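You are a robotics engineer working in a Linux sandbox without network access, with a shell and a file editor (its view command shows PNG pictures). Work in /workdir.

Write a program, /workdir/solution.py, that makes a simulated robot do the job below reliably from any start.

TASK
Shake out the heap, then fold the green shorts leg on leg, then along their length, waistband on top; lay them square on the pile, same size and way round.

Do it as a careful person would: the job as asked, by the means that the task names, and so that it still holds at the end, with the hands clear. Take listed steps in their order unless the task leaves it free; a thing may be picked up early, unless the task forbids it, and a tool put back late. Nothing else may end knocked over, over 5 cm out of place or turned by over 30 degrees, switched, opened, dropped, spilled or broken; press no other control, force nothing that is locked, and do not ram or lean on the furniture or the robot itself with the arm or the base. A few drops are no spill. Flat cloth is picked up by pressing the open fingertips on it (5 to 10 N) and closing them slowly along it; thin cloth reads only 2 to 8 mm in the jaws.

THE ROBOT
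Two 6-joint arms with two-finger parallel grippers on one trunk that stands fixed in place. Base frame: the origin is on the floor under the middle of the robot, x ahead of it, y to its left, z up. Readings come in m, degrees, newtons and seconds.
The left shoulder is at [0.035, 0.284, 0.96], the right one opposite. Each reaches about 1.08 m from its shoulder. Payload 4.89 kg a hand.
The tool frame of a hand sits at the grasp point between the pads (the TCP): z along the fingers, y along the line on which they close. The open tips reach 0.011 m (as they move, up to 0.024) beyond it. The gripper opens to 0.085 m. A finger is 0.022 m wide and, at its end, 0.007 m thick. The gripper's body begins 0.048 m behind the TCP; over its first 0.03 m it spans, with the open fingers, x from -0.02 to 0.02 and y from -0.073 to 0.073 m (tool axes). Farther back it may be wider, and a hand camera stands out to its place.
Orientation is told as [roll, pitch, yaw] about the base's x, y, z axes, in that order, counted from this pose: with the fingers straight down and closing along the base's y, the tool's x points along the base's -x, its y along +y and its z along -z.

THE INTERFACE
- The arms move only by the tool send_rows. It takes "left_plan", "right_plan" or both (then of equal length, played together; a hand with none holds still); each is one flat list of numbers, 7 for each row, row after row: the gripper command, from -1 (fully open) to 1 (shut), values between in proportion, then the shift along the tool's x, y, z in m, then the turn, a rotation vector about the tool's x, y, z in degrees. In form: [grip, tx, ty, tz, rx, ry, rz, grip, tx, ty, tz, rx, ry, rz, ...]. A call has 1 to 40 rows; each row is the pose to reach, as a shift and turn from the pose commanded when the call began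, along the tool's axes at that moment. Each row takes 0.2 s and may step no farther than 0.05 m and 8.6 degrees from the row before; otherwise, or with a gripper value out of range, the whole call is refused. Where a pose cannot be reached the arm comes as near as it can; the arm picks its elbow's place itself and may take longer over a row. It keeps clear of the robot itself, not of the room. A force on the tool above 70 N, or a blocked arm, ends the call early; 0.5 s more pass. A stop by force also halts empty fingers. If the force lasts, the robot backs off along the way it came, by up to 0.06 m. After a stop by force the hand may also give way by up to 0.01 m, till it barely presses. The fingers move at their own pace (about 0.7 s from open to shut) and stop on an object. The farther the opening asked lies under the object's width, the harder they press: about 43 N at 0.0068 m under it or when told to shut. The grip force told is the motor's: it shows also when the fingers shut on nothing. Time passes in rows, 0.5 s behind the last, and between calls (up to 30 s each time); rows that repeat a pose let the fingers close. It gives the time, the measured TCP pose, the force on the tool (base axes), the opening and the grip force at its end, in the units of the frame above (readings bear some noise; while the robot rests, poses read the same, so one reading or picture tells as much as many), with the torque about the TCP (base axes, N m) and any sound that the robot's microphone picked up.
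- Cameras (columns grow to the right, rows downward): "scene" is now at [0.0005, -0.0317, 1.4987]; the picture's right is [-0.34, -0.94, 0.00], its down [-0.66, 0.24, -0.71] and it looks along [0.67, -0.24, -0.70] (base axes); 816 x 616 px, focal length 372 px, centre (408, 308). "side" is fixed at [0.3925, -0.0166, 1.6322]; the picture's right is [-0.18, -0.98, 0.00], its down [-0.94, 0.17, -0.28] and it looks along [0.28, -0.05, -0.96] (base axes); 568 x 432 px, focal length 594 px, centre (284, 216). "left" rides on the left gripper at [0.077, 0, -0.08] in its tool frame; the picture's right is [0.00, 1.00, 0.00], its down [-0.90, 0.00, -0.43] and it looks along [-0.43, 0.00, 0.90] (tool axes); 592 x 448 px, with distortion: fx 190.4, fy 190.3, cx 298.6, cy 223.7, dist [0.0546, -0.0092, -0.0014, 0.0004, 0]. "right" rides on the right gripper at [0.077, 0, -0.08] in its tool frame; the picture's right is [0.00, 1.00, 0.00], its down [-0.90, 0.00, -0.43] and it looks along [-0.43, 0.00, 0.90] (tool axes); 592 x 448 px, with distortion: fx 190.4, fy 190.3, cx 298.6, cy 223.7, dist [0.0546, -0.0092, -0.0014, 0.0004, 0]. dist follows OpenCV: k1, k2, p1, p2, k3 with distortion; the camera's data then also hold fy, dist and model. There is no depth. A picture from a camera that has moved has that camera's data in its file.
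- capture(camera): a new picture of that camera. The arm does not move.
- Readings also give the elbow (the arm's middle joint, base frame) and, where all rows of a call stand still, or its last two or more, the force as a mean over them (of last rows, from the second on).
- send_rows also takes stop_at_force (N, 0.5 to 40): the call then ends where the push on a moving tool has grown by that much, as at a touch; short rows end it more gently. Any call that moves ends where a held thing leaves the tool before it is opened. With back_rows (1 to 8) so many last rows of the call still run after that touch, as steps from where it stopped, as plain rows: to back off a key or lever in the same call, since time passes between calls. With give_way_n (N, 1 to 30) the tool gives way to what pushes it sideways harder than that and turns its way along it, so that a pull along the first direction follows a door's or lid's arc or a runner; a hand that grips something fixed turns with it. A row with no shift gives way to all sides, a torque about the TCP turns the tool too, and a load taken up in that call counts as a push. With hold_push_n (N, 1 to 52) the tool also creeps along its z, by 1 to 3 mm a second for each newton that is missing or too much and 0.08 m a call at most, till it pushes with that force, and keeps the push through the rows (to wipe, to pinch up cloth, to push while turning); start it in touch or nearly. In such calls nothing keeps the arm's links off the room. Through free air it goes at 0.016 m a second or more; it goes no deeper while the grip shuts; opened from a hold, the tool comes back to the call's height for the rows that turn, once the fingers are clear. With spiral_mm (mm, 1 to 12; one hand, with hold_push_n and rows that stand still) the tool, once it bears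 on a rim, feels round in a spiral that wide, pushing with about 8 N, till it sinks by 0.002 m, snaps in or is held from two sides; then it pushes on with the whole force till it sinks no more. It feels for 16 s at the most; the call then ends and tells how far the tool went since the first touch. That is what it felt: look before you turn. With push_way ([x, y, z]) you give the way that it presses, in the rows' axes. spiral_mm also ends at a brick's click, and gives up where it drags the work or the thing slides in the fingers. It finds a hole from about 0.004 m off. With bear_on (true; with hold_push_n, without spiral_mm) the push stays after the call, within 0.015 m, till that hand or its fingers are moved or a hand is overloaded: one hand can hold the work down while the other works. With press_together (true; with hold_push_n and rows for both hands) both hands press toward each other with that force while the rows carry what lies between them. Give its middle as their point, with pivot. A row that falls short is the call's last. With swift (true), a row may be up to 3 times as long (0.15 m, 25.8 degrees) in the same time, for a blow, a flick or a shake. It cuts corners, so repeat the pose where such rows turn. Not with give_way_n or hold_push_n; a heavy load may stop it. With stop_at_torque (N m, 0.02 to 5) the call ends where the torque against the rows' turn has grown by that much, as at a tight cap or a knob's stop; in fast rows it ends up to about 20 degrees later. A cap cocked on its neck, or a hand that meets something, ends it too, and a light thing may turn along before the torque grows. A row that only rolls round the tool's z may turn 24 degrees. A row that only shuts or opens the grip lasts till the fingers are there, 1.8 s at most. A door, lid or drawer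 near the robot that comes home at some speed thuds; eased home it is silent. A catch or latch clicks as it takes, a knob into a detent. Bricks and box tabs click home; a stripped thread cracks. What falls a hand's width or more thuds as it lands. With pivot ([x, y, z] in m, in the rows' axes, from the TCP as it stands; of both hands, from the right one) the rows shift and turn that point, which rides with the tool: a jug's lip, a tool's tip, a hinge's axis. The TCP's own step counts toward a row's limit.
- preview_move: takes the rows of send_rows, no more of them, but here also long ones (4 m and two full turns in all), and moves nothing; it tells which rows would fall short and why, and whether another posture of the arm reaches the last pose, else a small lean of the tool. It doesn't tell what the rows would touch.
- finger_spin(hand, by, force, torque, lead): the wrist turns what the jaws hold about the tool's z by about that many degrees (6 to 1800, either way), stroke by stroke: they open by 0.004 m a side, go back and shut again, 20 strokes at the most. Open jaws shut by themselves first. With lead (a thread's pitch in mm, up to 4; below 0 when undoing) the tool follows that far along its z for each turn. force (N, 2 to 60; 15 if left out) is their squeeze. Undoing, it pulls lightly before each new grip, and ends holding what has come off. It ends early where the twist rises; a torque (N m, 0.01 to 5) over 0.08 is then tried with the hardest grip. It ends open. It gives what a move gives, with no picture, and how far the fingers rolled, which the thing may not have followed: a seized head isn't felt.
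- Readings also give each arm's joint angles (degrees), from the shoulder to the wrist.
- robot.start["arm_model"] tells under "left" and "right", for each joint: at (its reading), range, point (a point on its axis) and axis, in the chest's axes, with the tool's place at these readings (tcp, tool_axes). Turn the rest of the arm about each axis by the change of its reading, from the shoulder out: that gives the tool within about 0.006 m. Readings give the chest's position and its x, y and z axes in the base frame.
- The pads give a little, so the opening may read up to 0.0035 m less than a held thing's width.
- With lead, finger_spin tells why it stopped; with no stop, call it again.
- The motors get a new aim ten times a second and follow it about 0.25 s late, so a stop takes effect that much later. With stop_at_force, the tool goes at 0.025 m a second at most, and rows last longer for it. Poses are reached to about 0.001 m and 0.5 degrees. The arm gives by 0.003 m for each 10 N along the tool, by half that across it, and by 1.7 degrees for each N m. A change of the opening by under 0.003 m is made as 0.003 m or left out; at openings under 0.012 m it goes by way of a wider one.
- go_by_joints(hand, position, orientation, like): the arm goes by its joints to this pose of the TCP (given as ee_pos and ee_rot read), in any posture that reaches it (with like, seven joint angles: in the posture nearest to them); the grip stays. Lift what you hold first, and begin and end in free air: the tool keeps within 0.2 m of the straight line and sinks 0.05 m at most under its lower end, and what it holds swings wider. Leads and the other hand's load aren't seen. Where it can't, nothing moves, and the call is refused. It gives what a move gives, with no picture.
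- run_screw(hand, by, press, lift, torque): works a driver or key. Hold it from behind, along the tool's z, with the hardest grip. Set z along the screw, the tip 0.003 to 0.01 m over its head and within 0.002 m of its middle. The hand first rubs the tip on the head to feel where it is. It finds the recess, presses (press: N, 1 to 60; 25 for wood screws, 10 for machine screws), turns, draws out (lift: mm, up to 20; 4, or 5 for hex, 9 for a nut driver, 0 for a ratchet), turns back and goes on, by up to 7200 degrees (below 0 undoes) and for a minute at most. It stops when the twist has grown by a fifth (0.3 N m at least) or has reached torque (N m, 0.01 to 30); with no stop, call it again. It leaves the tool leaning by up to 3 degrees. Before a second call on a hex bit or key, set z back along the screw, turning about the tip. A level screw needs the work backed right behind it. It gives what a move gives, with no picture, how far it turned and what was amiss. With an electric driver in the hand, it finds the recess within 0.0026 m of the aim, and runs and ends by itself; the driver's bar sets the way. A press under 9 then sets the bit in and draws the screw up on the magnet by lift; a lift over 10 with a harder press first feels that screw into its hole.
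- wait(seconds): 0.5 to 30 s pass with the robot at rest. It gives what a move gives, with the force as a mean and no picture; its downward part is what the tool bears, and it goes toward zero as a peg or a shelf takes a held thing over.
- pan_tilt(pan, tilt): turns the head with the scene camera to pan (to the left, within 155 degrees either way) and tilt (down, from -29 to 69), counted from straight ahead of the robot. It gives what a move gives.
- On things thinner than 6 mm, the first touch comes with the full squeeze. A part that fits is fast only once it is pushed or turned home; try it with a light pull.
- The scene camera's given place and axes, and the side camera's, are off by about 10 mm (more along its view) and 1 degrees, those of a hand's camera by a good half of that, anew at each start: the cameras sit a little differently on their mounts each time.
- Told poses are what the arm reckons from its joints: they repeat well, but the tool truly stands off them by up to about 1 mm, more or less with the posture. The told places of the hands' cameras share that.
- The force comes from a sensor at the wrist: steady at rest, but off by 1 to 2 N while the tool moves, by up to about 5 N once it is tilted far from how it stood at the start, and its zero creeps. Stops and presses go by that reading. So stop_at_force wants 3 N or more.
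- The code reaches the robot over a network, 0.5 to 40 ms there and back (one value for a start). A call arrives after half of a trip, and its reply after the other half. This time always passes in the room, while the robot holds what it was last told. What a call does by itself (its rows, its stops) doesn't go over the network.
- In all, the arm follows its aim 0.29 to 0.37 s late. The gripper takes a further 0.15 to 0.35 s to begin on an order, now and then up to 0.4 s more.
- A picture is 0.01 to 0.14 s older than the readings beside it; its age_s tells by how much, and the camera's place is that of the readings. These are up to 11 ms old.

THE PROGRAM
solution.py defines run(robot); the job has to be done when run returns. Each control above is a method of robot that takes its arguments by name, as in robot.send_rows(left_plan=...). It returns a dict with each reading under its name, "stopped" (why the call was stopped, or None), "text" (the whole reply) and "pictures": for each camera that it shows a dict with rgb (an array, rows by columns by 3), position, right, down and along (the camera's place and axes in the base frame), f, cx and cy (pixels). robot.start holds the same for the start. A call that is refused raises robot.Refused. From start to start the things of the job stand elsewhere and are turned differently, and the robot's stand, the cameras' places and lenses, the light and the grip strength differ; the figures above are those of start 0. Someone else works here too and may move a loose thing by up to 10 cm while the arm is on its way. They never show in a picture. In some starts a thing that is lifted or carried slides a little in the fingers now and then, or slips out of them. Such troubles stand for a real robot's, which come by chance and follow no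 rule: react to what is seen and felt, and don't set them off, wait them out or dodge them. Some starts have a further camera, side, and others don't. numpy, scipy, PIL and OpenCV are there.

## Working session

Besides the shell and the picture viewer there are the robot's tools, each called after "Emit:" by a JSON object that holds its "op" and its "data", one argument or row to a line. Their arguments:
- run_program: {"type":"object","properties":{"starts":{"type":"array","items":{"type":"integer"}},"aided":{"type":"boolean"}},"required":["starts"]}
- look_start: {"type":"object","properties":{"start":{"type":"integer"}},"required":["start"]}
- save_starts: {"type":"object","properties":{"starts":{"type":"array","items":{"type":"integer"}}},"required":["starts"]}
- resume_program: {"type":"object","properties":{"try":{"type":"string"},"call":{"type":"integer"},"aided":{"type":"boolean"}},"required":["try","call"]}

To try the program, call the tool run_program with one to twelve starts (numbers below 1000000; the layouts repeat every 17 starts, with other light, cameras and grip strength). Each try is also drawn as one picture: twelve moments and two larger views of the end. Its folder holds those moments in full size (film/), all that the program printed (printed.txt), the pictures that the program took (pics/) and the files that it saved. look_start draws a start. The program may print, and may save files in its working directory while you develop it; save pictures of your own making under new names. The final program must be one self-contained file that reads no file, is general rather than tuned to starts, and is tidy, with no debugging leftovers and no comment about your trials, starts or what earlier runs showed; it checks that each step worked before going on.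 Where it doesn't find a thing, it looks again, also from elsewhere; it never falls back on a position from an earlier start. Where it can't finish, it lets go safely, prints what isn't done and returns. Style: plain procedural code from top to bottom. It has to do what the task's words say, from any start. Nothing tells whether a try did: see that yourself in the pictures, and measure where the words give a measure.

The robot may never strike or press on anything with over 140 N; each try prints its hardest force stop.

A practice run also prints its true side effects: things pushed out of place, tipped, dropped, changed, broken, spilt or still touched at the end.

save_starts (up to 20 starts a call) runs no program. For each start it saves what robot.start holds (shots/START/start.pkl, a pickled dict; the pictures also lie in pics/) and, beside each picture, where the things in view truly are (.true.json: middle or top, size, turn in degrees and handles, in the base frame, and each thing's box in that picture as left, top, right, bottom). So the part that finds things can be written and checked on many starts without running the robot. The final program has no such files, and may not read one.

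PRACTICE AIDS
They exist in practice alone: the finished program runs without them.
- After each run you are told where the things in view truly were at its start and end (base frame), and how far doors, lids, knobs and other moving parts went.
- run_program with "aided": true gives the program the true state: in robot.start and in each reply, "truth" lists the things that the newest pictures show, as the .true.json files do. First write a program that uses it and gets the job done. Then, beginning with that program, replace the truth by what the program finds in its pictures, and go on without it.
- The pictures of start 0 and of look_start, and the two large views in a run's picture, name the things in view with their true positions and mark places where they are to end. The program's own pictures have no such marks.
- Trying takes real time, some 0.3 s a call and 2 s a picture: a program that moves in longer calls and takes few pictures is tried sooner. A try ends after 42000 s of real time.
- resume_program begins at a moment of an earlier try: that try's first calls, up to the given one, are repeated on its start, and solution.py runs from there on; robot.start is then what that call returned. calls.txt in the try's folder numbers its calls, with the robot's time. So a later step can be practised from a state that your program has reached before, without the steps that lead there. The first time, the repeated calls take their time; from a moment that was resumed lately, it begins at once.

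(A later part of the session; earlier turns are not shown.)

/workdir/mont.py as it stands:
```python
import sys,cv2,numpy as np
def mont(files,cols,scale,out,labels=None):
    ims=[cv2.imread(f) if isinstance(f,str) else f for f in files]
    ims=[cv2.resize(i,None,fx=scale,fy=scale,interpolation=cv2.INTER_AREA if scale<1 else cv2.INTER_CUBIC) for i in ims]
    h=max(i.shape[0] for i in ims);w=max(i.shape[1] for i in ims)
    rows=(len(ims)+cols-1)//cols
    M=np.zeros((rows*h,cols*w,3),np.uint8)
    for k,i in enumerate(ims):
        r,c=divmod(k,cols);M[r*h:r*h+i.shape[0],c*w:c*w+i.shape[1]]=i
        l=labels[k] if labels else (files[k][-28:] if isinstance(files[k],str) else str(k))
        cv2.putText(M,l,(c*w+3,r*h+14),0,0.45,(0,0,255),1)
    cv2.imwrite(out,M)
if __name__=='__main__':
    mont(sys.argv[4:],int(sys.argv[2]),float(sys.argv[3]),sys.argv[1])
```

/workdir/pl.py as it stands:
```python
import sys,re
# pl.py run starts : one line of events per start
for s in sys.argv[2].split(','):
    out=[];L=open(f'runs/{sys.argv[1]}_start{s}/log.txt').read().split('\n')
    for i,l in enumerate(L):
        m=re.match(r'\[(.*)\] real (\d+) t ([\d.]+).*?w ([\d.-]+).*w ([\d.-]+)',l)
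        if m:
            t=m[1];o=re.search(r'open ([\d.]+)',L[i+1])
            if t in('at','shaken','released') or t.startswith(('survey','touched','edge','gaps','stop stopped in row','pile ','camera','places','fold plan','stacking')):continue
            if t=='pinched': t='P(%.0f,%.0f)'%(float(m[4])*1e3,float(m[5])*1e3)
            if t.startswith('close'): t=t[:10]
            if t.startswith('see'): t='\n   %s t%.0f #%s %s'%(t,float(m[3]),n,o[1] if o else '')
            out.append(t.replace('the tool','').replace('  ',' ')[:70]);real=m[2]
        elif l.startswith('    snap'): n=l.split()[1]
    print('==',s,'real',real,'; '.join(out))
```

View /workdir/tmp/a.png

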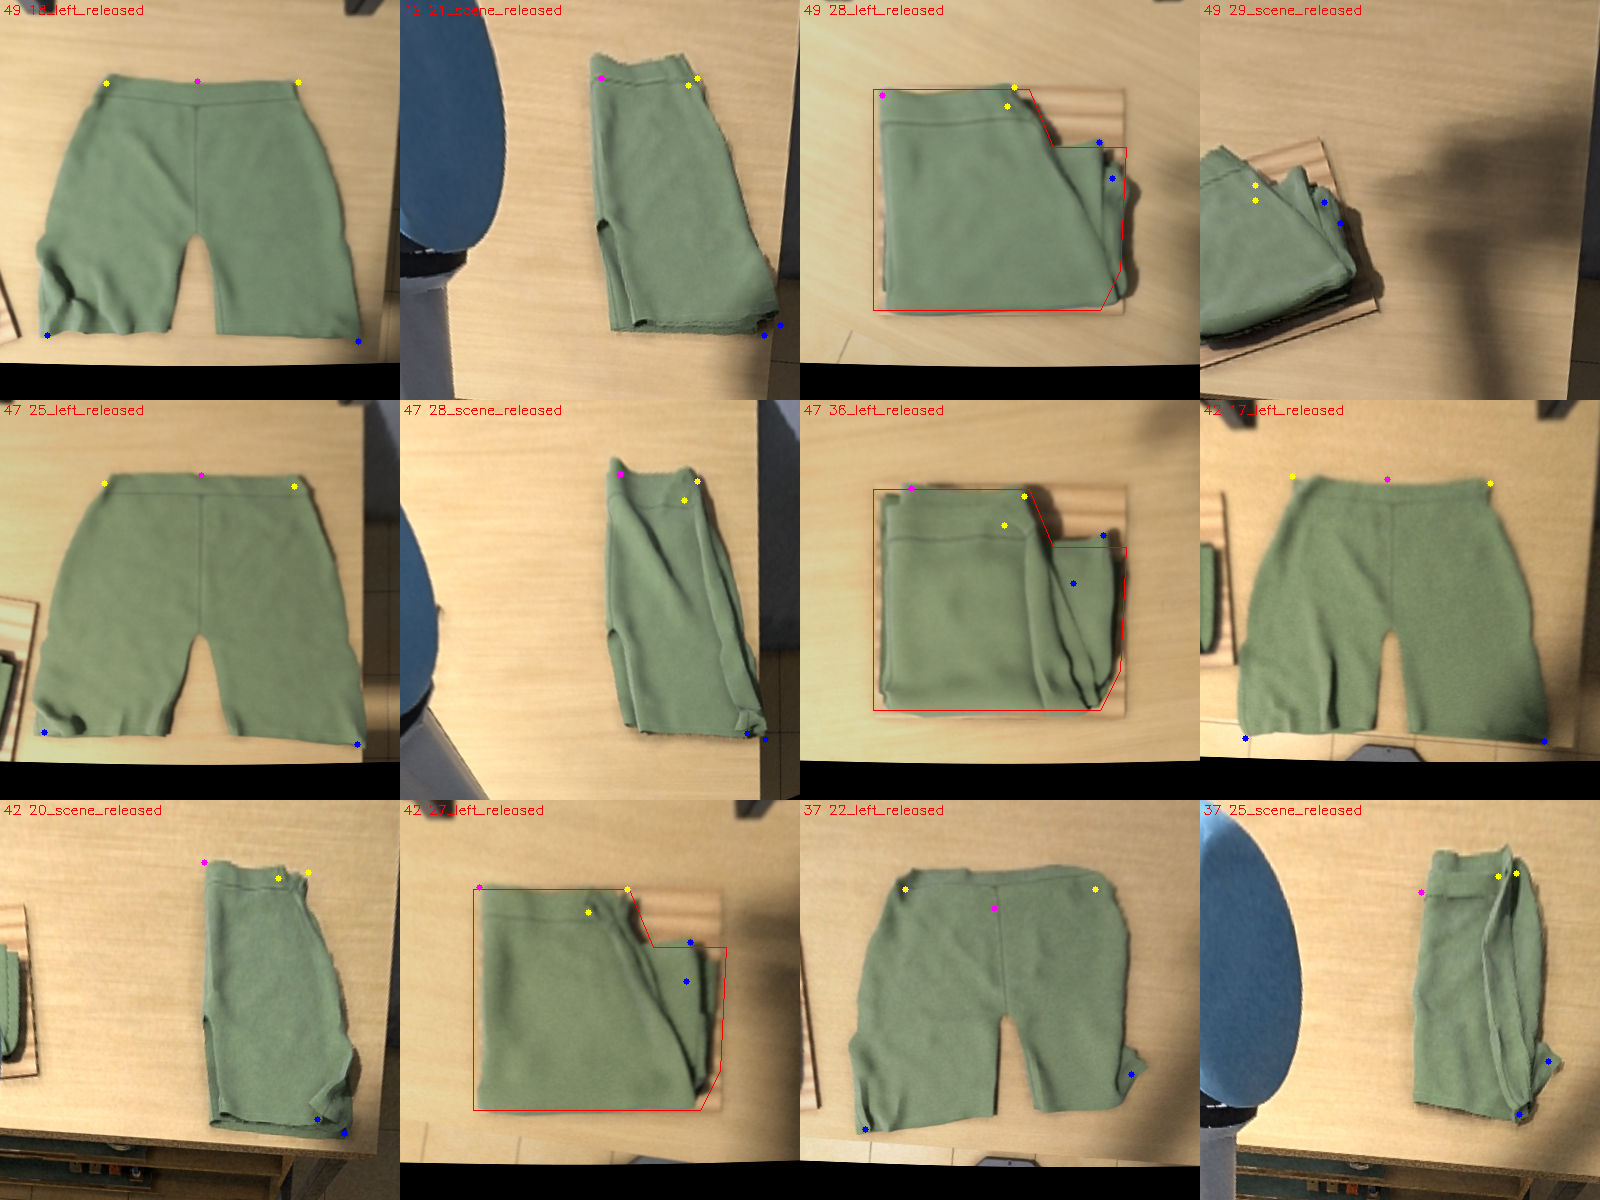

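Emit:
{"op": "run_program", "data": {
  "starts": [68,69,70,71,72,74,77,78,80,81,82,84],
  "aided": true
}}

```text
start 68: the program ran to its end; ended at 266 s after 115 calls; force stops 0; side effects: none; picture: runs/019_start68/film.png
truly, at the start (base frame, m): green hiking shorts middle [0.713, -0.07, 0.773], its own corners (two of the hem, then the upper outer ends) [[0.668, -0.052, 0.741], [0.653, -0.168, 0.741], [0.758, -0.201, 0.745], [0.809, -0.059, 0.743]], the middle of its top edge [0.721, -0.149, 0.741], 19% lying open; folded green shorts middle [0.633, 0.561, 0.773], turned -87.0 degrees; folded green shorts middle [0.625, 0.56, 0.757], turned -90.0 degrees; pile board middle [0.636, 0.567, 0.744], turned -89.0 degrees
truly, at the end (base frame, m): green hiking shorts middle [0.655, 0.078, 0.745], its own corners (two of the hem, then the upper outer ends) [[0.45, 0.369, 0.742], [0.463, -0.256, 0.754], [0.897, -0.073, 0.742], [0.861, 0.27, 0.75]], the middle of its top edge [0.883, 0.095, 0.745], 89% lying open
Not done: the shorts do not lie flat

start 69: the program ran to its end; ended at 251 s after 117 calls; force stops 0; side effects: none; picture: runs/019_start69/film.png
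truly, at the start (base frame, m): green hiking shorts middle [0.767, 0.003, 0.773], its own corners (two of the hem, then the upper outer ends) [[0.72, 0.015, 0.741], [0.721, -0.102, 0.741], [0.829, -0.121, 0.745], [0.861, 0.027, 0.743]], the middle of its top edge [0.785, -0.074, 0.741], 19% lying open; folded green shorts middle [0.671, 0.523, 0.773], turned -104.0 degrees; folded green shorts middle [0.671, 0.534, 0.757], turned -107.0 degrees; pile board middle [0.676, 0.528, 0.744], turned -105.0 degrees
truly, at the end (base frame, m): green hiking shorts middle [0.667, 0.555, 0.793], its own corners (two of the hem, then the upper outer ends) [[0.684, 0.454, 0.782], [0.746, 0.406, 0.789], [0.799, 0.479, 0.786], [0.775, 0.519, 0.809]], the middle of its top edge [0.83, 0.634, 0.807], 27% lying open; folded green shorts middle [0.671, 0.525, 0.773], turned -103.0 degrees; folded green shorts middle [0.67, 0.536, 0.757], turned -106.0 degrees; pile board middle [0.676, 0.529, 0.744], turned -104.0 degrees

start 70: the program ran to its end; ended at 173 s after 78 calls; force stops 0; side effects: none; picture: runs/019_start70/film.png
truly, at the start (base frame, m): green hiking shorts middle [0.792, -0.047, 0.773], its own corners (two of the hem, then the upper outer ends) [[0.751, -0.02, 0.741], [0.713, -0.131, 0.741], [0.809, -0.185, 0.745], [0.888, -0.056, 0.743]], the middle of its top edge [0.783, -0.126, 0.741], 19% lying open; folded green shorts middle [0.751, 0.352, 0.773], turned -97.0 degrees; folded green shorts middle [0.744, 0.359, 0.757], turned -99.0 degrees; pile board middle [0.755, 0.357, 0.744], turned -98.0 degrees
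truly, at the end (base frame, m): green hiking shorts middle [0.745, -0.101, 0.764], its own corners (two of the hem, then the upper outer ends) [[0.688, -0.101, 0.741], [0.815, -0.136, 0.741], [0.883, -0.163, 0.756], [0.618, -0.107, 0.785]], the middle of its top edge [0.738, -0.175, 0.797], 22% lying open; folded green shorts middle [0.75, 0.347, 0.773], turned -97.0 degrees; folded green shorts middle [0.744, 0.354, 0.757], turned -99.0 degrees; pile board middle [0.755, 0.351, 0.744], turned -98.0 degrees
Not done: the right hand has no cloth

start 71: the program ran to its end; ended at 285 s after 129 calls; force stops 0; side effects: none; picture: runs/019_start71/film.png
truly, at the start (base frame, m): green hiking shorts middle [0.692, -0.054, 0.773], its own corners (two of the hem, then the upper outer ends) [[0.652, -0.026, 0.741], [0.611, -0.136, 0.741], [0.705, -0.193, 0.745], [0.788, -0.066, 0.743]], the middle of its top edge [0.681, -0.133, 0.741], 19% lying open; folded green shorts middle [0.663, 0.394, 0.773], turned -78.0 degrees; folded green shorts middle [0.657, 0.399, 0.757], turned -80.0 degrees; pile board middle [0.665, 0.4, 0.744], turned -79.0 degrees
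truly, at the end (base frame, m): green hiking shorts middle [0.682, -0.074, 0.773], its own corners (two of the hem, then the upper outer ends) [[0.711, -0.124, 0.745], [0.783, -0.052, 0.741], [0.771, -0.019, 0.753], [0.721, 0.011, 0.756]], the middle of its top edge [0.648, -0.013, 0.741], 18% lying open; folded green shorts middle [0.663, 0.386, 0.773], turned -78.0 degrees; folded green shorts middle [0.658, 0.392, 0.757], turned -80.0 degrees; pile board middle [0.666, 0.393, 0.744], turned -79.0 degrees

start 72: the program ran to its end; ended at 247 s after 111 calls; force stops 0; side effects: none; picture: runs/019_start72/film.png
truly, at the start (base frame, m): green hiking shorts middle [0.499, -0.086, 0.773], its own corners (two of the hem, then the upper outer ends) [[0.451, -0.086, 0.741], [0.479, -0.2, 0.741], [0.589, -0.192, 0.745], [0.585, -0.041, 0.743]], the middle of its top edge [0.536, -0.157, 0.741], 19% lying open
truly, at the end (base frame, m): green hiking shorts middle [0.677, -0.117, 0.772], its own corners (two of the hem, then the upper outer ends) [[0.74, -0.097, 0.755], [0.644, -0.119, 0.741], [0.669, -0.168, 0.742], [0.688, -0.027, 0.777]], the middle of its top edge [0.574, -0.107, 0.742], 18% lying open; folded green shorts middle [0.495, 0.521, 0.773], turned -106.0 degrees; folded green shorts middle [0.496, 0.533, 0.757], turned -109.0 degrees; pile board middle [0.5, 0.525, 0.744], turned -107.0 degrees

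start 74: the program ran to its end; ended at 308 s after 145 calls; force stops 0; side effects: none; picture: runs/019_start74/film.png
truly, at the start (base frame, m): green hiking shorts middle [0.702, 0.03, 0.773], its own corners (two of the hem, then the upper outer ends) [[0.656, 0.047, 0.741], [0.645, -0.07, 0.741], [0.751, -0.1, 0.745], [0.798, 0.044, 0.743]], the middle of its top edge [0.712, -0.049, 0.741], 19% lying open
truly, at the end (base frame, m): green hiking shorts middle [0.691, 0.584, 0.794], its own corners (two of the hem, then the upper outer ends) [[0.824, 0.493, 0.782], [0.765, 0.516, 0.782], [0.803, 0.603, 0.821], [0.831, 0.563, 0.782]], the middle of its top edge [0.815, 0.709, 0.8], 28% lying open; folded green shorts middle [0.713, 0.558, 0.773], turned -70.0 degrees; folded green shorts middle [0.7, 0.567, 0.757], turned -73.0 degrees; pile board middle [0.715, 0.564, 0.744], turned -72.0 degrees

start 77: the program ran to its end; ended at 271 s after 123 calls; force stops 0; side effects: none; picture: runs/019_start77/film.png
truly, at the start (base frame, m): green hiking shorts middle [0.68, -0.017, 0.773], its own corners (two of the hem, then the upper outer ends) [[0.635, 0.001, 0.741], [0.621, -0.116, 0.741], [0.727, -0.148, 0.745], [0.776, -0.005, 0.743]], the middle of its top edge [0.689, -0.096, 0.741], 19% lying open; folded green shorts middle [0.696, 0.408, 0.773], turned -84.0 degrees; folded green shorts middle [0.689, 0.41, 0.757], turned -87.0 degrees; pile board middle [0.699, 0.414, 0.744], turned -85.0 degrees
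truly, at the end (base frame, m): green hiking shorts middle [0.665, 0.427, 0.793], its own corners (two of the hem, then the upper outer ends) [[0.768, 0.291, 0.793], [0.717, 0.323, 0.782], [0.781, 0.418, 0.805], [0.811, 0.4, 0.79]], the middle of its top edge [0.806, 0.546, 0.801], 29% lying open; folded green shorts middle [0.679, 0.407, 0.773], turned -84.0 degrees; folded green shorts middle [0.672, 0.409, 0.757], turned -87.0 degrees; pile board middle [0.683, 0.413, 0.744], turned -85.0 degrees

start 78: the program ran to its end; ended at 196 s after 87 calls; force stops 0; side effects: none; picture: runs/019_start78/film.png
truly, at the start (base frame, m): green hiking shorts middle [0.449, -0.303, 0.773], its own corners (two of the hem, then the upper outer ends) [[0.41, -0.275, 0.741], [0.367, -0.385, 0.741], [0.461, -0.442, 0.745], [0.545, -0.316, 0.743]], the middle of its top edge [0.438, -0.382, 0.741], 19% lying open; folded green shorts middle [0.414, 0.241, 0.773], turned -78.0 degrees; folded green shorts middle [0.409, 0.246, 0.757], turned -81.0 degrees; pile board middle [0.416, 0.247, 0.744], turned -79.0 degrees
truly, at the end (base frame, m): green hiking shorts middle [0.562, -0.178, 0.746], its own corners (two of the hem, then the upper outer ends) [[0.526, -0.492, 0.728], [0.234, -0.028, 0.749], [0.65, 0.079, 0.747], [0.82, -0.179, 0.747]], the middle of its top edge [0.75, -0.057, 0.757], 83% lying open; folded green shorts middle [0.414, 0.238, 0.773], turned -78.0 degrees; folded green shorts middle [0.409, 0.243, 0.757], turned -81.0 degrees; pile board middle [0.417, 0.244, 0.744], turned -79.0 degrees
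Not done: the shorts do not lie flat

start 80: the program ran to its end; ended at 252 s after 112 calls; force stops 0; side effects: none; picture: runs/019_start80/film.png
truly, at the start (base frame, m): green hiking shorts middle [0.569, -0.062, 0.773], its own corners (two of the hem, then the upper outer ends) [[0.544, -0.021, 0.741], [0.462, -0.105, 0.741], [0.526, -0.194, 0.745], [0.652, -0.111, 0.743]], the middle of its top edge [0.528, -0.13, 0.741], 18% lying open
truly, at the end (base frame, m): green hiking shorts middle [0.685, -0.223, 0.766], its own corners (two of the hem, then the upper outer ends) [[0.816, -0.215, 0.757], [0.699, -0.184, 0.741], [0.686, -0.195, 0.741], [0.679, -0.179, 0.741]], the middle of its top edge [0.607, -0.141, 0.747], 20% lying open; folded green shorts middle [0.962, 0.333, 0.773], turned -118.0 degrees; folded green shorts middle [0.961, 0.346, 0.757], turned -120.0 degrees; pile board middle [0.968, 0.336, 0.744], turned -119.0 degrees

start 81: the program ran to its end; ended at 320 s after 141 calls; force stops 0; side effects: none; picture: runs/019_start81/film.png
truly, at the start (base frame, m): green hiking shorts middle [0.573, 0.204, 0.773], its own corners (two of the hem, then the upper outer ends) [[0.525, 0.194, 0.741], [0.578, 0.089, 0.741], [0.684, 0.121, 0.745], [0.646, 0.267, 0.743]], the middle of its top edge [0.624, 0.143, 0.741], 19% lying open; folded green shorts middle [0.489, 0.74, 0.773], turned -98.0 degrees; pile board middle [0.493, 0.744, 0.744], turned -99.0 degrees; folded green shorts middle [0.483, 0.748, 0.757], turned -101.0 degrees
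truly, at the end (base frame, m): green hiking shorts middle [0.482, 0.772, 0.795], its own corners (two of the hem, then the upper outer ends) [[0.504, 0.64, 0.782], [0.543, 0.704, 0.783], [0.602, 0.737, 0.813], [0.604, 0.667, 0.783]], the middle of its top edge [0.66, 0.815, 0.794], 28% lying open; folded green shorts middle [0.487, 0.749, 0.773], turned -98.0 degrees; folded green shorts middle [0.481, 0.757, 0.757], turned -100.0 degrees; pile board middle [0.492, 0.753, 0.744], turned -99.0 degrees

start 82: the program ran to its end; ended at 297 s after 125 calls; force stops 0; side effects: none; picture: runs/019_start82/film.png
truly, at the start (base frame, m): green hiking shorts middle [0.802, 0.126, 0.773], its own corners (two of the hem, then the upper outer ends) [[0.757, 0.144, 0.741], [0.743, 0.027, 0.741], [0.849, -0.004, 0.745], [0.898, 0.138, 0.743]], the middle of its top edge [0.811, 0.047, 0.741], 19% lying open; folded green shorts middle [0.793, 0.517, 0.773], turned -81.0 degrees; folded green shorts middle [0.787, 0.52, 0.757], turned -84.0 degrees; pile board middle [0.796, 0.523, 0.744], turned -82.0 degrees
truly, at the end (base frame, m): green hiking shorts middle [0.744, 0.128, 0.743], its own corners (two of the hem, then the upper outer ends) [[0.526, -0.152, 0.71], [0.534, 0.362, 0.706], [0.97, 0.31, 0.768], [0.976, -0.033, 0.745]], the middle of its top edge [0.979, 0.145, 0.742], 86% lying open; folded green shorts middle [0.791, 0.512, 0.773], turned -82.0 degrees; folded green shorts middle [0.785, 0.514, 0.757], turned -85.0 degrees; pile board middle [0.795, 0.518, 0.744], turned -83.0 degrees
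Not done: the shorts do not lie flat

start 84: the program ran to its end; ended at 185 s after 81 calls; force stops 0; side effects: none; picture: runs/019_start84/film.png
truly, at the start (base frame, m): green hiking shorts middle [0.781, 0.09, 0.773], its own corners (two of the hem, then the upper outer ends) [[0.741, 0.118, 0.741], [0.699, 0.008, 0.741], [0.793, -0.049, 0.745], [0.877, 0.077, 0.743]], the middle of its top edge [0.77, 0.011, 0.741], 19% lying open; folded green shorts middle [0.754, 0.522, 0.773], turned -98.0 degrees; folded green shorts middle [0.749, 0.53, 0.757], turned -100.0 degrees; pile board middle [0.759, 0.526, 0.744], turned -99.0 degrees
truly, at the end (base frame, m): green hiking shorts middle [0.858, 0.042, 0.76], its own corners (two of the hem, then the upper outer ends) [[0.757, 0.037, 0.799], [0.905, 0.209, 0.742], [0.863, 0.077, 0.744], [0.899, -0.003, 0.797]], the middle of its top edge [0.835, -0.1, 0.757], 26% lying open; folded green shorts middle [0.755, 0.517, 0.773], turned -98.0 degrees; folded green shorts middle [0.749, 0.525, 0.757], turned -100.0 degrees; pile board middle [0.76, 0.522, 0.744], turned -99.0 degrees
Not done: the fingers catch no cloth
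```

```bash
cd /workdir && python pl.py 019 68,69,70,71,72,74,77,78,80,81,82,84 | cut -c1-330
```

```text
== 68 real 5424 layout 0 variant skip; 
  see heap t33 #7 0.19; P(8,85); hang 0.580; P(6,8); stretched 0.533 2.2; depth 0.34 low 0.012 back 0.34 height 0.10; spread; 
  see spread t85 #12 0.56; waist 0.93 error [0.001 0.002]; corners [[-0.001, -0.001], [-0.002, -0.0]]; P(7,6); stretched 0.315 -0.5; trouble the left hand has no cloth; 
  see heap t131 #15 0.26; P(85,6); hang 0.555; P(8,5); stretched 0.518 1.5; depth 0.41 low -0.078 back 0.41 height 0.10; spread; 
  see spread t178 #20 0.48; no waist; P(7,3); stretched 0.545 1.6; depth 0.43 low 0.015 back 0.43 height 0.10; spread; 
  see spread t206 #23 0.63; waist 0.91 error [0.006 0.003]; corners [[-0.004, -0.004], [-0.003, -0.001]]; P(6,7); stretched 0.281 1.8; smoothed; 
  see flat 0.203 [[0.049, 0.246], [0.03, 0.257]] t244 #26 0.87; stroked left; stroked right; 
  see flat 0.208 [[0.074, 0.267], [0.062, 0.313]] t266 #27 0.89; trouble the shorts do not lie flat; end offset [0. 0.]
== 69 real 4476 layout 1 variant two; pushed [0.039 0.145]; 
  see heap t46 #8 0.19; P(7,85); hang 0.590; P(6,3); hang 0.685; P(3,2); stretched 0.569 0.9; depth 0.48 low -0.011 back 0.45 height 0.13; spread; 
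  see spread t119 #15 0.75; waist 0.95 error [0.009 0.009]; corners [[0.001, 0.008], [0.002, -0.005]]; P(4,6); stretched 0.337 2.3; smoothed; 
  see flat 0.226 [[0.03, 0.283], [0.042, 0.297]] t160 #18 0.93; corners [[0.012, 0.001], [0.002, -0.004]]; P(4,4); folded; 
  see half [0.164 0.243 0.256] [-0.496 -0.285] [0.012 0.002] 0.109 t1; pushed [-0.062 -0.232]; 
  see half [0.167 0.242 0.255] [-0.502 -0.279] [0.012 0.002] 0.109 t2; sides [-0.211 -0.028] edge -0.236 lower -0.229; P(7,8); stretched 0.184 1.5; pack up; on pile; 
  see stacked [-0.001 -0.308] [ 0.277 -0.002] t234 #29 0.27; pushed [0.024 0.089]; end offset [-0.   0.002]
== 70 real 3000 layout 2 variant two; pushed [0.026 0.198]; 
  see heap t48 #8 0.19; P(8,85); hang 0.595; P(6,2); hang 0.650; P(6,2); stretched 0.570 1.3; depth 0.47 low -0.013 back 0.42 height 0.16; spread; 
  see spread t115 #15 0.73; waist 0.88 error [0.006 0.014]; corners [[0.006, 0.007], [0.003, 0.001]]; P(6,2); trouble the right hand has no cloth; pushed [-0.025 -0.2 ]; end offset [-0.001 -0.006]
== 71 real 5310 layout 3 variant two; pushed [-0.029 0.147]; 
  see heap t49 #8 0.19; P(10,85); hang 0.350; P(6,5); hang 0.710; P(5,3); stretched 0.570 1.6; depth 0.48 low -0.036 back 0.45 height 0.14; spread; 
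  see spread t128 #15 0.77; waist 0.75 error [0.018 0.01 ]; corners [[0.004, 0.005], [0.0, 0.0]]; P(4,4); stretched 0.325 2.0; smoothed; 
  see flat 0.219 [[0.027, 0.275], [0.033, 0.29]] t168 #18 0.91; corners [[0.01, 0.003], [0.006, 0.0]]; P(4,4); folded; 
  see half [0.169 0.237 0.258] [-0.49 -0.269] [0.013 0.011] 0.109 t18; pushed [-0.007 -0.184]; 
  see half [0.169 0.24 0.26 ] [-0.492 -0.27 ] [0.011 0.012] 0.109 t21; sides [-0.198 -0.028] edge -0.236 lower -0.216; P(8,8); stretched 0.172 1.1; pack up; on pile; 
  see stacked [ 0.001 -0.308] [0.286 0.01 ] t240 #29 0.28; P(8,45); 
  see taken off t271 #31 0.18; pushed [0.038 0.026]; end offset [ 0.002 -0.008]
== 72 real 4365 layout 4 variant skip; 
  see heap t36 #7 0.19; P(7,85); hang 0.535; P(5,3); stretched 0.535 2.0; depth 0.34 low 0.073 back 0.34 height 0.10; spread; 
  see spread t84 #12 0.57; waist 0.83 error [0.018 0.002]; corners [[-0.005, 0.009], [0.0, -0.002]]; P(4,3); stretched 0.321 1.8; smoothed; 
  see flat 0.224 [[0.017, 0.279], [0.054, 0.302]] t121 #15 0.92; corners [[0.017, 0.012], [0.009, 0.004]]; P(4,4); folded; 
  see half [0.16 0.238 0.248] [-0.496 -0.276] [0.009 0.008] 0.104 t14; pushed [ 0.137 -0.102]; 
  see half [0.159 0.234 0.251] [-0.497 -0.277] [0.008 0.007] 0.104 t1; sides [-0.207 -0.029] edge -0.232 lower -0.232; P(8,8); stretched 0.178 1.2; pack up; on pile; 
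  see stacked [ 0.001 -0.308] [0.287 0.01 ] t197 #26 0.26; P(8,46); 
  see taken off t224 #27 0.18; pushed [-0.139 0.102]; end offset [-0.006 0.005]
== 74 real 5383 layout 6 variant skip; 
  see heap t33 #7 0.19; P(8,85); hang 0.575; P(6,8); stretched 0.500 1.3; depth 0.31 low -0.060 back 0.31 height 0.10; spread; 
  see spread t81 #12 0.45; no waist; P(4,7); stretched 0.242 0.3; depth 0.58 low -0.088 back 0.45 height 0.27; spread; 
  see spread t109 #15 0.46; no waist; P(4,4); stretched 0.570 1.4; depth 0.46 low 0.000 back 0.45 height 0.11; spread; 
  see spread t137 #18 0.68; waist 0.96 error [0.004 0.007]; corners [[-0.002, -0.003], [0.004, -0.005]]; P(4,6); stretched 0.304 1.7; smoothed; 
  see flat 0.198 [[0.013, 0.27], [0.051, 0.231]] t172 #21 0.83; stroked right; 
  see flat 0.223 [[0.008, 0.263], [0.063, 0.324]] t186 #22 0.93; corners [[-0.004, -0.0], [-0.009, -0.004]]; P(5,8); folded; 
  see half [0.176 0.24 0.262] [-0.511 -0.259] [0.008 0.011] 0.115 t20; pushed [-0.02 -0.196]; pushed [-0.057 -0.019]; 
  see half [0.176 0.239 0.263] [-0.508 -0.259] [0.007 0.011] 0.115 t2; sides [-0.203 -0.03 ] edge -0.238 lower -0.221; P(11,8); stretched 0.177 1.0; pack up; on pile; 
  see stacked [-0.  -0.305] [0.292 0.004] t278 #34 0.27; pushed [0.022 0.198]; pushed [0.072 0.019]; end offset [0.006 0.004]
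== 77 real 4813 layout 9 variant two; pushed [-0.012 0.149]; 
  see heap t48 #8 0.19; P(8,85); hang 0.405; P(6,9); hang 0.690; P(6,8); stretched 0.569 2.1; depth 0.46 low 0.007 back 0.45 height 0.11; spread; 
  see spread t127 #16 0.71; waist 0.97 error [0.006 0.017]; corners [[0.001, -0.004], [0.009, -0.014]]; P(5,5); stretched 0.324 -0.3; smoothed; 
  see flat 0.218 [[0.032, 0.27], [0.047, 0.298]] t169 #19 0.91; stroked left; 
  see flat 0.220 [[0.036, 0.28], [0.043, 0.296]] t183 #20 0.92; corners [[0.007, 0.002], [0.007, -0.001]]; P(4,3); folded; 
  see half [0.179 0.247 0.258] [-0.494 -0.277] [0.005 0.001] 0.112 t2; pushed [-0.023 -0.203]; 
  see half [0.177 0.246 0.257] [-0.492 -0.274] [0.004 0.003] 0.112 t2; sides [-0.221 -0.03 ] edge -0.249 lower -0.239; P(8,8); stretched 0.196 1.0; pack up; on pile; 
  see stacked [ 0.004 -0.302] [ 0.285 -0.004] t255 #31 0.29; pushed [0.02 0.058]; end offset [-0.017 -0.002]
== 78 real 3340 layout 10 variant two; pushed [-0.018 0.098]; 
  see heap t50 #8 0.19; P(85,8); hang 0.615; P(2,8); hang 0.710; P(2,8); stretched 0.549 2.1; depth 0.43 low -0.038 back 0.43 height 0.10; spread; 
  see spread t125 #15 0.61; waist 0.89 error [0.008 0.024]; corners [[-0.001, 0.002], [0.011, -0.017]]; P(4,4); stretched 0.301 2.6; smoothed; 
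  see flat 0.215 [[0.019, 0.279], [0.051, 0.264]] t162 #18 0.87; stroked right; 
  see flat 0.205 [[0.032, 0.303], [0.089, 0.257]] t178 #20 0.83; trouble the shorts do not lie flat; pushed [ 0.018 -0.101]; end offset [ 0.001 -0.003]
== 80 real 4655 layout 12 variant skip; 
  see heap t36 #7 0.18; P(6,85); hang 0.550; P(5,4); stretched 0.571 1.8; depth 0.34 low 0.024 back 0.34 height 0.10; spread; 
  see spread t88 #12 0.59; waist 0.97 error [0.006 0.002]; corners [[0.002, 0.003], [-0.003, 0.004]]; P(6,6); stretched 0.318 1.5; smoothed; 
  see flat 0.218 [[0.038, 0.295], [0.038, 0.28]] t130 #15 0.93; corners [[-0.002, -0.004], [-0.002, 0.011]]; P(5,4); folded; 
  see half [0.18 0.256 0.258] [-0.469 -0.28 ] [0.003 0.003] 0.111 t15; pushed [-0.068 -0.122]; 
  see half [0.179 0.258 0.26 ] [-0.47 -0.281] [0.003 0.003] 0.111 t17; sides [-0.221 -0.031] edge -0.271 lower -0.229; P(8,12); stretched 0.190 -0.1; pack up; on pile; 
  see stacked [-0.005 -0.305] [ 0.286 -0.006] t204 #26 0.29; P(9,45); 
  see taken off t232 #27 0.2; pushed [0.068 0.128]; end offset [-0.001 -0.  ]
== 81 real 5402 layout 13 variant skip; 
  see heap t36 #7 0.19; P(7,85); hang 0.575; P(7,7); stretched 0.516 1.5; depth 0.43 low -0.020 back 0.43 height 0.10; spread; 
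  see spread t89 #12 0.56; no waist; P(2,6); stretched 0.434 1.5; depth 0.60 low -0.067 back 0.45 height 0.30; spread; 
  see spread t123 #15 0.49; no waist; P(2,6); stretched 0.570 2.7; depth 0.41 low -0.037 back 0.41 height 0.10; spread; 
  see spread t152 #18 0.61; waist 0.97 error [0.003 0.008]; corners [[-0.005, -0.004], [0.001, 0.002]]; P(6,4); stretched 0.315 2.6; smoothed; 
  see flat 0.211 [[0.008, 0.256], [0.036, 0.279]] t195 #21 0.91; corners [[0.005, -0.014], [-0.007, 0.003]]; P(3,3); folded; 
  see half [0.186 0.247 0.248] [-0.502 -0.259] [0.009 0.013] 0.109 t2; pushed [ 0.066 -0.255]; pushed [ 0.099 -0.015]; 
  see half [0.19 0.248 0.251] [-0.502 -0.258] [0.009 0.015] 0.109 t25; sides [-0.224 -0.03 ] edge -0.249 lower -0.242; P(10,8); stretched 0.205 0.6; pack up; on pile; 
  see stacked [ 0.006 -0.302] [ 0.296 -0.011] t283 #33 0.28; pushed [-0.07  0.258]; pushed [-0.102 0.027]; end offset [-0.   0.006]
== 82 real 5815 layout 14 variant skip; pushed [-0.018 0.149]; 
  see heap t51 #8 0.19; P(8,85); hang 0.325; P(6,8); stretched 0.336 -0.5; trouble the right hand has no cloth; 
  see heap t108 #12 0.17; P(4,50); hang 0.525; P(4,11); stretched 0.457 1.6; depth 0.25 low -0.066 back 0.25 height 0.10; spread; 
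  see spread t156 #17 0.24; no waist; P(7,9); stretched 0.363 1.5; depth 0.48 low -0.026 back 0.41 height 0.21; spread; 
  see spread t190 #20 0.38; no waist; P(4,3); stretched 0.392 2.1; depth 0.38 low 0.002 back 0.38 height 0.10; spread; 
  see spread t221 #23 0.55; waist 0.88 error [0.014 0.007]; corners [[0.014, 0.002], [0.006, 0.003]]; P(4,6); stretched 0.291 1.5; smoothed; 
  see flat 0.201 [[0.002, 0.23], [0.047, 0.3]] t264 #26 0.89; stroked left; 
  see flat 0.202 [[-0.0, 0.23], [0.05, 0.303]] t278 #27 0.89; trouble the shorts do not lie flat; pushed [ 0.017 -0.152]; end offset [-0.002 -0.002]
== 84 real 3242 layout 16 variant two; pushed [0.015 0.099]; 
  see heap t47 #8 0.19; P(7,85); hang 0.565; P(6,3); hang 0.620; P(3,2); stretched 0.569 1.0; depth 0.41 low -0.006 back 0.39 height 0.12; spread; 
  see spread t125 #15 0.7; no waist; P(3,0); P(3,0); P(3,0); trouble the fingers catch no cloth; pushed [-0.015 -0.103]; end offset [ 0.001 -0.004]
```

```bash
cd /workdir && python tv.py 5 380 019 69:18,20,28p 71:18,20,28p 72:15,17,25p 74:22,24,33p 77:20,22,30p 80:15,17,25p 81:21,23 2>&1 | tail -3
```

```text
(no output)
```

View /workdir/tmp/a.png

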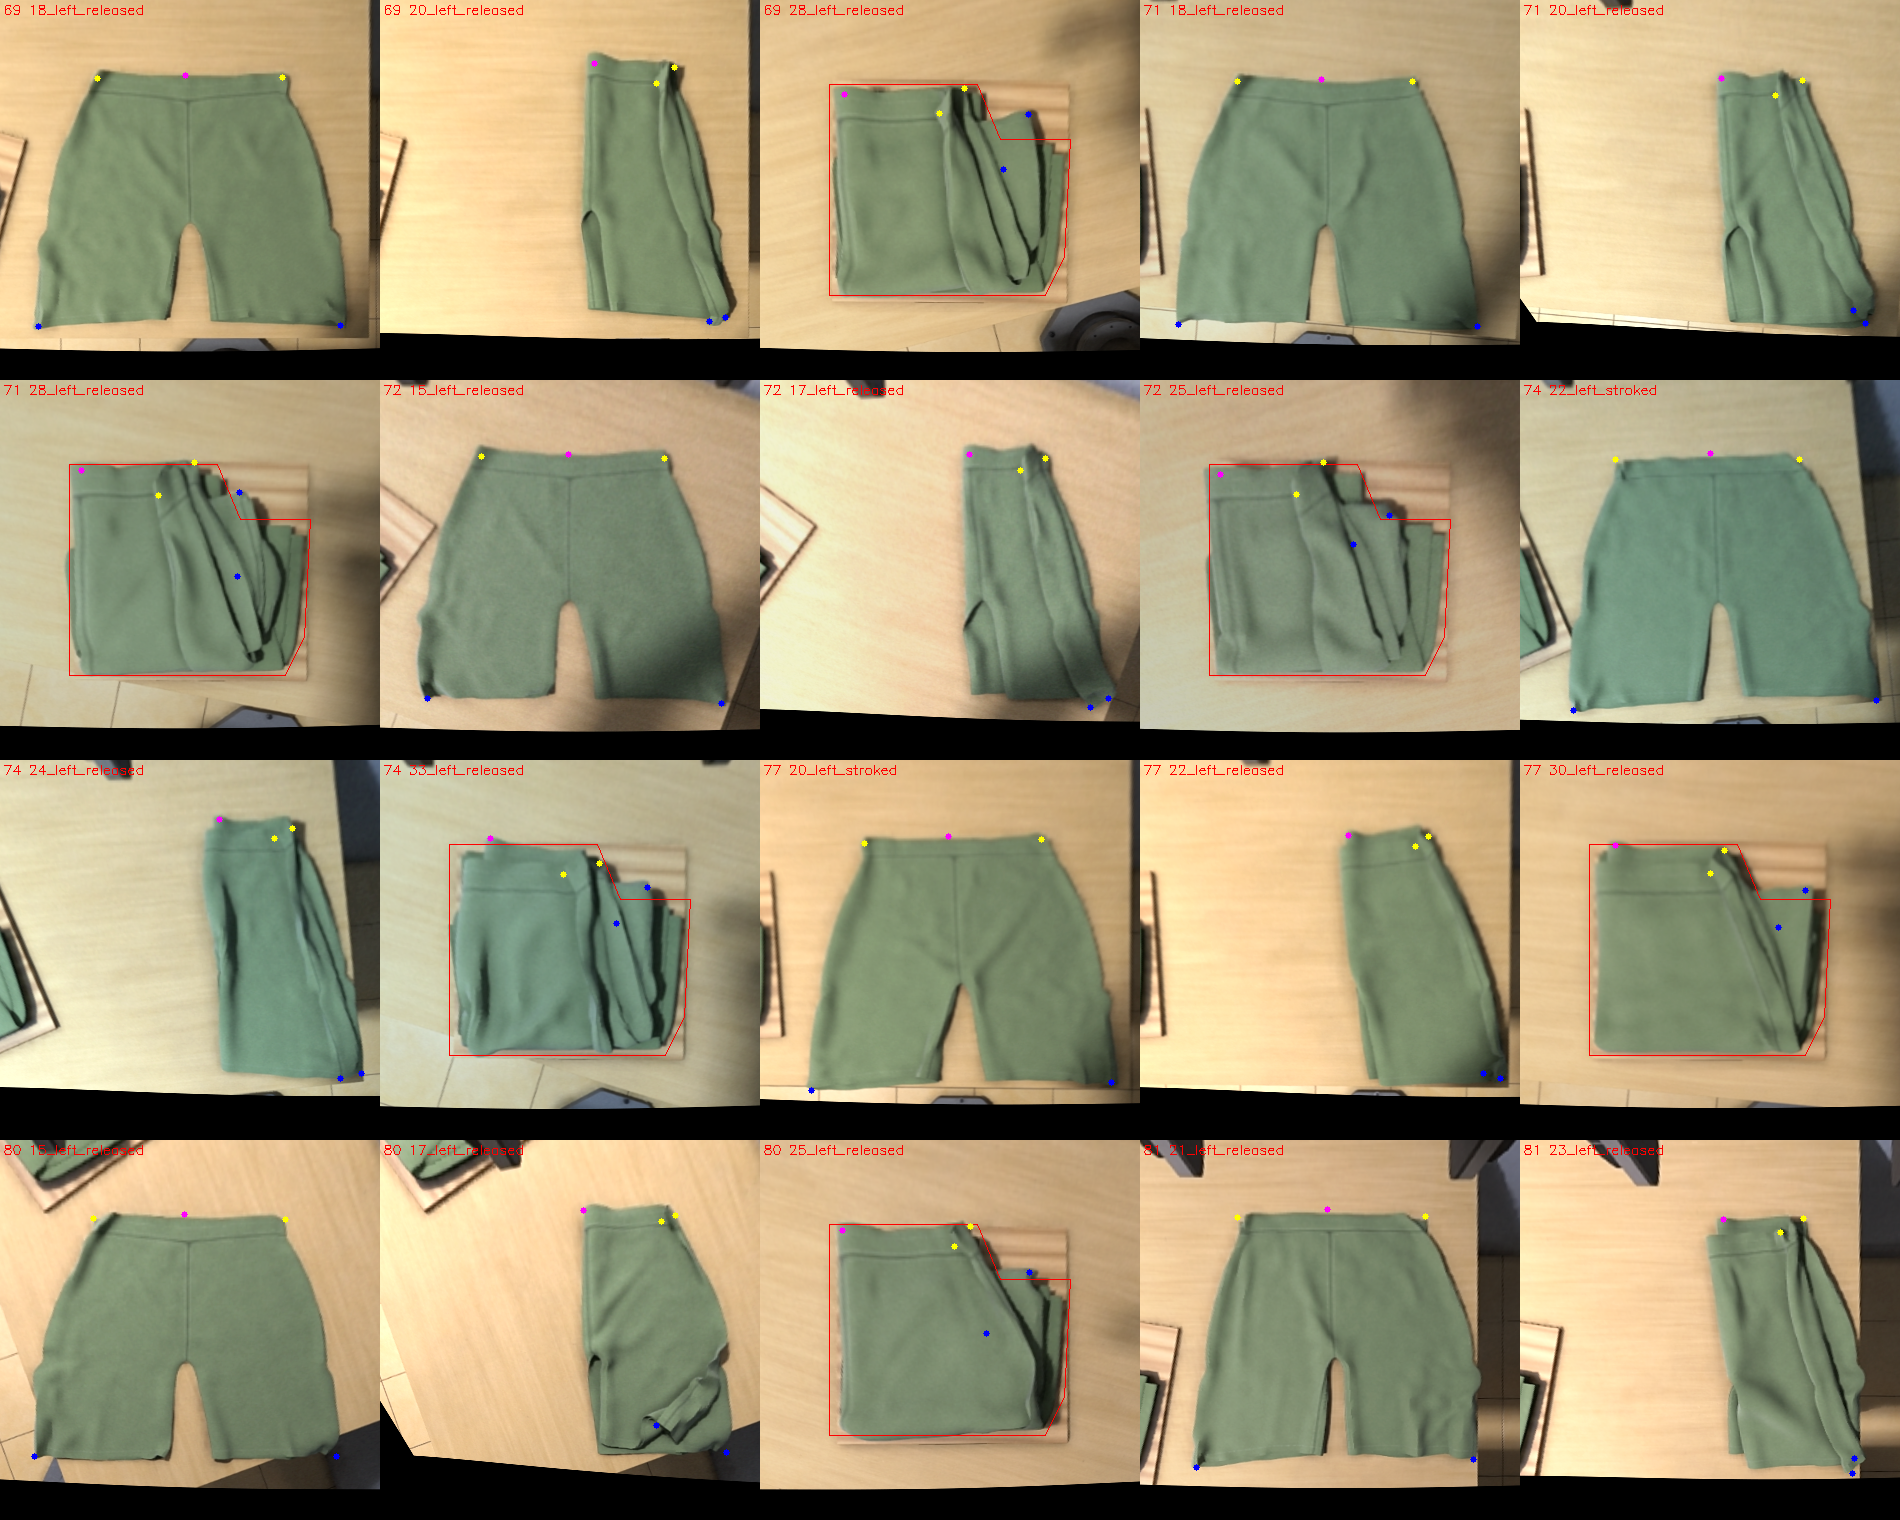

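```bash
cd /workdir && for r in $(ls -d runs/0*_start* | sed 's/_start.*//' | sort -u); do d=$(ls -d ${r}_* | head -1); echo "== $r $(ls -d ${r}_* | wc -l)"; awk '/^def fold_leg_on_leg/,/^def see_half|^def fold_onto/' $d/solution.py 2>/dev/null | grep -E "starts|ends =|grips|spots" | cut -c1-220 | head -4; done; grep -E -A1 "^\[(see flat|folded|see half)" runs/019_start72/log.txt | cut -c1-250; grep -n "" runs/019_start72/calls.txt | sed -n 55,75p | cut -c1-150
```

```text
== runs/002 1
== runs/003 1
== runs/004 1
== runs/005 4
== runs/006 12
== runs/007 6
== runs/008 12
    spots = [(0, 0, 0.01), (0, -0.2, 0.01), (0.27, 0, 0), (0.27, -0.29, 0), (0.47, 0, 0), (0.47, -0.3, 0), (0.53, -0.1, 0)]
    frame = best_place(spots, hands, SIDE[far] * np.arange(40, 121, 5), 80 * SIDE[far])[0]
    ends = to_base(frame, [[top, v], [top + travel, v]])
== runs/009 6
    start = corner_spots(edge, 0.032, 0.02)["left"][0]
    end = corner_spots(edge, 0.044, 0.02)["right"][0]
    spots = [(u, v, 0.0) for u in (0, 0.14, 0.28) for v in (0.1, -0.21)]
    frame = best_place(spots, hands, np.arange(-45, 46, 5), S["pile"][2] / 2)
== runs/010 12
    start = corner_spots(edge, 0.032, 0.02)["left"][0]
    end = corner_spots(edge, 0.044, 0.02)["right"][0]
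    spots = [(u, v, 0.0) for u in (0, 0.14, 0.28) for v in (0.1, -0.21)]
    frame = best_place(spots, hands, np.arange(-45, 46, 5), S["pile"][2] / 2)
== runs/011 1
== runs/012 1
== runs/013 12
    starts = {"left": waist["left"], "right": ring[hem]}
    ends = {"left": waist["right"], "right": waist["right"] + length * unit(ring[corner(ring, angle - 135)] - waist["right"])}
        starts[h] = starts[h] + inset + bite * way(angle + inward[h])
    tries = [{h: pinch_pose(h, starts[h], yaws[h] - 90, yaws[h], opening, lean * way(yaws[h])) for h, lean in zip(HANDS, leans)}
== runs/014 3
    starts = {"left": waist["left"], "right": ring[hem]}
    ends = {"left": waist["right"], "right": waist["right"] + length * unit(ring[corner(ring, angle - 135)] - waist["right"])}
        starts[h] = starts[h] + inset + bite * way(angle + inward[h])
    tries = [{h: pinch_pose(h, starts[h], yaws[h] - 90, yaws[h], opening, lean * way(yaws[h])) for h, lean in zip(HANDS, leans)}
== runs/015 12
    starts = {"left": to_base(np.r_[waist["left"], angle], [-0.018, -0.022]), "right": to_base(np.r_[ring[hem], angle], [0.03, -0.016])}
    ends = {"left": to_base(np.r_[waist["right"], angle], [-0.026, 0.033]), "right": to_base(np.r_[other_hem, angle], [0.03, 0.03])}
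        poses = {h: pinch_pose(h, starts[h], yaws[h] - 90, yaws[h], opening, lean * way(yaws[h])) for h, lean in zip(HANDS, leans)}
== runs/016 12
    starts = {"left": to_base(np.r_[waist["left"], angle], [-0.018, -0.022]), "right": to_base(np.r_[ring[hem], angle], [0.03, -0.016])}
    ends = {"left": to_base(np.r_[waist["right"], angle], [-0.026, 0.033]), "right": to_base(np.r_[other_hem, angle], [0.03, 0.03])}
        poses = {h: pinch_pose(h, starts[h], yaws[h] - 90, yaws[h], opening, lean * way(yaws[h])) for h, lean in zip(HANDS, leans)}
== runs/017 12
    starts = {"left": to_base(np.r_[waist["left"], angle], [-0.018, -0.022]), "right": to_base(np.r_[ring[hem], angle], [0.03, -0.016])}
    ends = {"left": to_base(np.r_[waist["right"], angle], [-0.026, 0.048]), "right": to_base(np.r_[other_hem, angle], [0.03, 0.05])}
        poses = {h: pinch_pose(h, starts[h], yaws[h] - 90, yaws[h], opening, lean * way(yaws[h])) for h, lean in zip(HANDS, leans)}
== runs/018 12
    starts = {"left": to_base(np.r_[waist["left"], angle], [-0.018, -0.022]), "right": to_base(np.r_[ring[hem], angle], [0.03, -0.016])}
    ends = {"left": to_base(np.r_[waist["right"], angle], [-0.026, 0.048]), "right": to_base(np.r_[other_hem, angle], [0.03, 0.05])}
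        poses = {h: pinch_pose(h, starts[h], yaws[h] - 90, yaws[h], opening, lean * way(yaws[h])) for h, lean in zip(HANDS, leans)}
== runs/019 12
    starts = {"left": to_base(np.r_[waist["left"], angle], [-0.018, -0.022]), "right": to_base(np.r_[ring[hem], angle], [0.03, -0.016])}
    ends = {"left": to_base(np.r_[waist["right"], angle], [-0.026, 0.048]), "right": to_base(np.r_[other_hem, angle], [0.03, 0.05])}
        poses = {h: pinch_pose(h, starts[h], yaws[h] - 90, yaws[h], opening, lean * way(yaws[h])) for h, lean in zip(HANDS, leans)}
[see flat 0.224 [[0.017, 0.279], [0.054, 0.302]]] real 2223 t 121.3 | l [0.628, 0.047, 1.222, 19.7, -0.316, -0.007] f [-0.6, 0.3, 0.3] w 0.0853 | r [0.521, -0.397, 1.102, 45.0, -0.283, -0.141] f [0.0, -0.5, -0.1] w 0.0443
    H [[0.302, 0.216, 0.756], [0.484, -0.312, 0.756]] W [[0.884, -0.051, 0.75], [0.768, 0.277, 0.748]] neck [0.828, 0.123, 0.742] open 0.92 top 0.769 corners [[0.301, 0.222, 0.742], [0.484, -0.312, 0.756], [0.884, -0.051, 0.75], [0.771, 0.282, 0.764]
--
[folded] real 2564 t 137.4 | l [0.848, -0.006, 0.778, 59.973, 13.434, -7.531] f [-2.0, -1.4, 2.7] w 0.0035 | r [0.497, -0.25, 0.778, 110.387, 5.099, -14.001] f [-0.7, 2.9, 5.3] w 0.0035
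    H [[0.476, -0.265, 0.76], [0.491, -0.315, 0.753]] W [[0.882, -0.041, 0.75], [0.839, -0.016, 0.765]] neck [0.826, 0.1, 0.771] open 0.43 top 0.788 corners [[0.417, -0.073, 0.757], [0.491, -0.315, 0.753], [0.883, -0.039, 0.741], [0.826, 0.107, 0.753
--
[see half [0.16  0.238 0.248] [-0.496 -0.276] [0.009 0.008] 0.104] real 2727 t 144.2 | l [0.641, -0.054, 1.192, 20.09, 4.261, -2.909] f [-0.4, -0.1, 1.0] w 0.0853 | r [0.519, -0.398, 1.101, 44.9, 0.141, -0.142] f [-0.1, -0.1, -0.5] w 0.0265
    H [[0.468, -0.295, 0.751], [0.497, -0.322, 0.744]] W [[0.885, -0.054, 0.749], [0.846, -0.017, 0.763]] neck [0.842, 0.085, 0.768] open 0.44 top 0.791 corners [[0.417, -0.074, 0.757], [0.513, -0.328, 0.746], [0.885, -0.054, 0.749], [0.839, 0.098, 0
--
[see half [0.159 0.234 0.251] [-0.497 -0.277] [0.008 0.007] 0.104] real 2807 t 167.9 | l [0.642, -0.054, 1.19, 20.3, 4.133, -2.519] f [0.0, -0.1, 0.8] w 0.0853 | r [0.52, -0.399, 1.101, 45.3, 0.142, -0.141] f [-0.2, -0.5, -0.4] w 0.0265
    H [[0.468, -0.295, 0.751], [0.497, -0.322, 0.744]] W [[0.885, -0.054, 0.749], [0.846, -0.017, 0.763]] neck [0.842, 0.085, 0.768] open 0.44 top 0.791 corners [[0.417, -0.074, 0.757], [0.513, -0.328, 0.746], [0.885, -0.054, 0.749], [0.839, 0.098, 0
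55:55 121.3 s send_rows
56:56 121.3 s capture
57:57 126.2 s send_rows
58:58 128.2 s send_rows
59:59 132.7 s send_rows
60:60 137.4 s send_rows
61:61 137.4 s capture
62:62 139.9 s send_rows
63:63 141.7 s send_rows
64:64 144.2 s send_rows
65:65 144.2 s capture
66:66 144.3 s capture
67:67 147.8 s send_rows
68:68 147.8 s capture
69:69 152.4 s send_rows
70:70 153.5 s send_rows
71:71 157.2 s send_rows
72:72 160.2 s send_rows
73:73 161.9 s send_rows
74:74 165.0 s send_rows
75:75 165.0 s capture
```

```bash
cd /workdir && cat crop.py; python crop.py 4 480 130 019 69:19,21 72:16,18 77:21,23 80:16,18 71:19,21 74:23,25
```

```text
import sys,glob,pickle,cv2,numpy as np
sys.path.insert(0,'/workdir')
import solution as so
from mont import mont
# crop.py cols px half run start:n,n : scene pictures cropped round the cloth, hand pictures whole
cols,size,half,run=int(sys.argv[1]),int(sys.argv[2]),int(sys.argv[3]),sys.argv[4]
ims=[];lab=[]
for a in sys.argv[5:]:
    s,ns=a.split(':')
    for n in ns.split(','):
        f=glob.glob(f'runs/{run}_start{s}/snap_{int(n):02d}_*.pkl')[0]
        p=pickle.load(open(f,'rb'));im=p['rgb'][...,::-1]
        if 'scene' in f:
            r=p['reading'];c=p['truth']['centre'] if p.get('truth') else (np.array(r['left_ee_pos'])+r['right_ee_pos'])/2
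            c=so.project(p,np.array(c[:3]));h=half
        else: c=np.array([296,224]);h=224
        im=cv2.resize(cv2.getRectSubPix(np.ascontiguousarray(im),(2*h,2*h),(float(c[0]),float(c[1]))),(size,size),interpolation=cv2.INTER_CUBIC)
        ims.append(im);lab.append(s+' '+f.split('snap_')[1][:-4])
mont(ims,cols,1,'tmp/a.png',lab)
```

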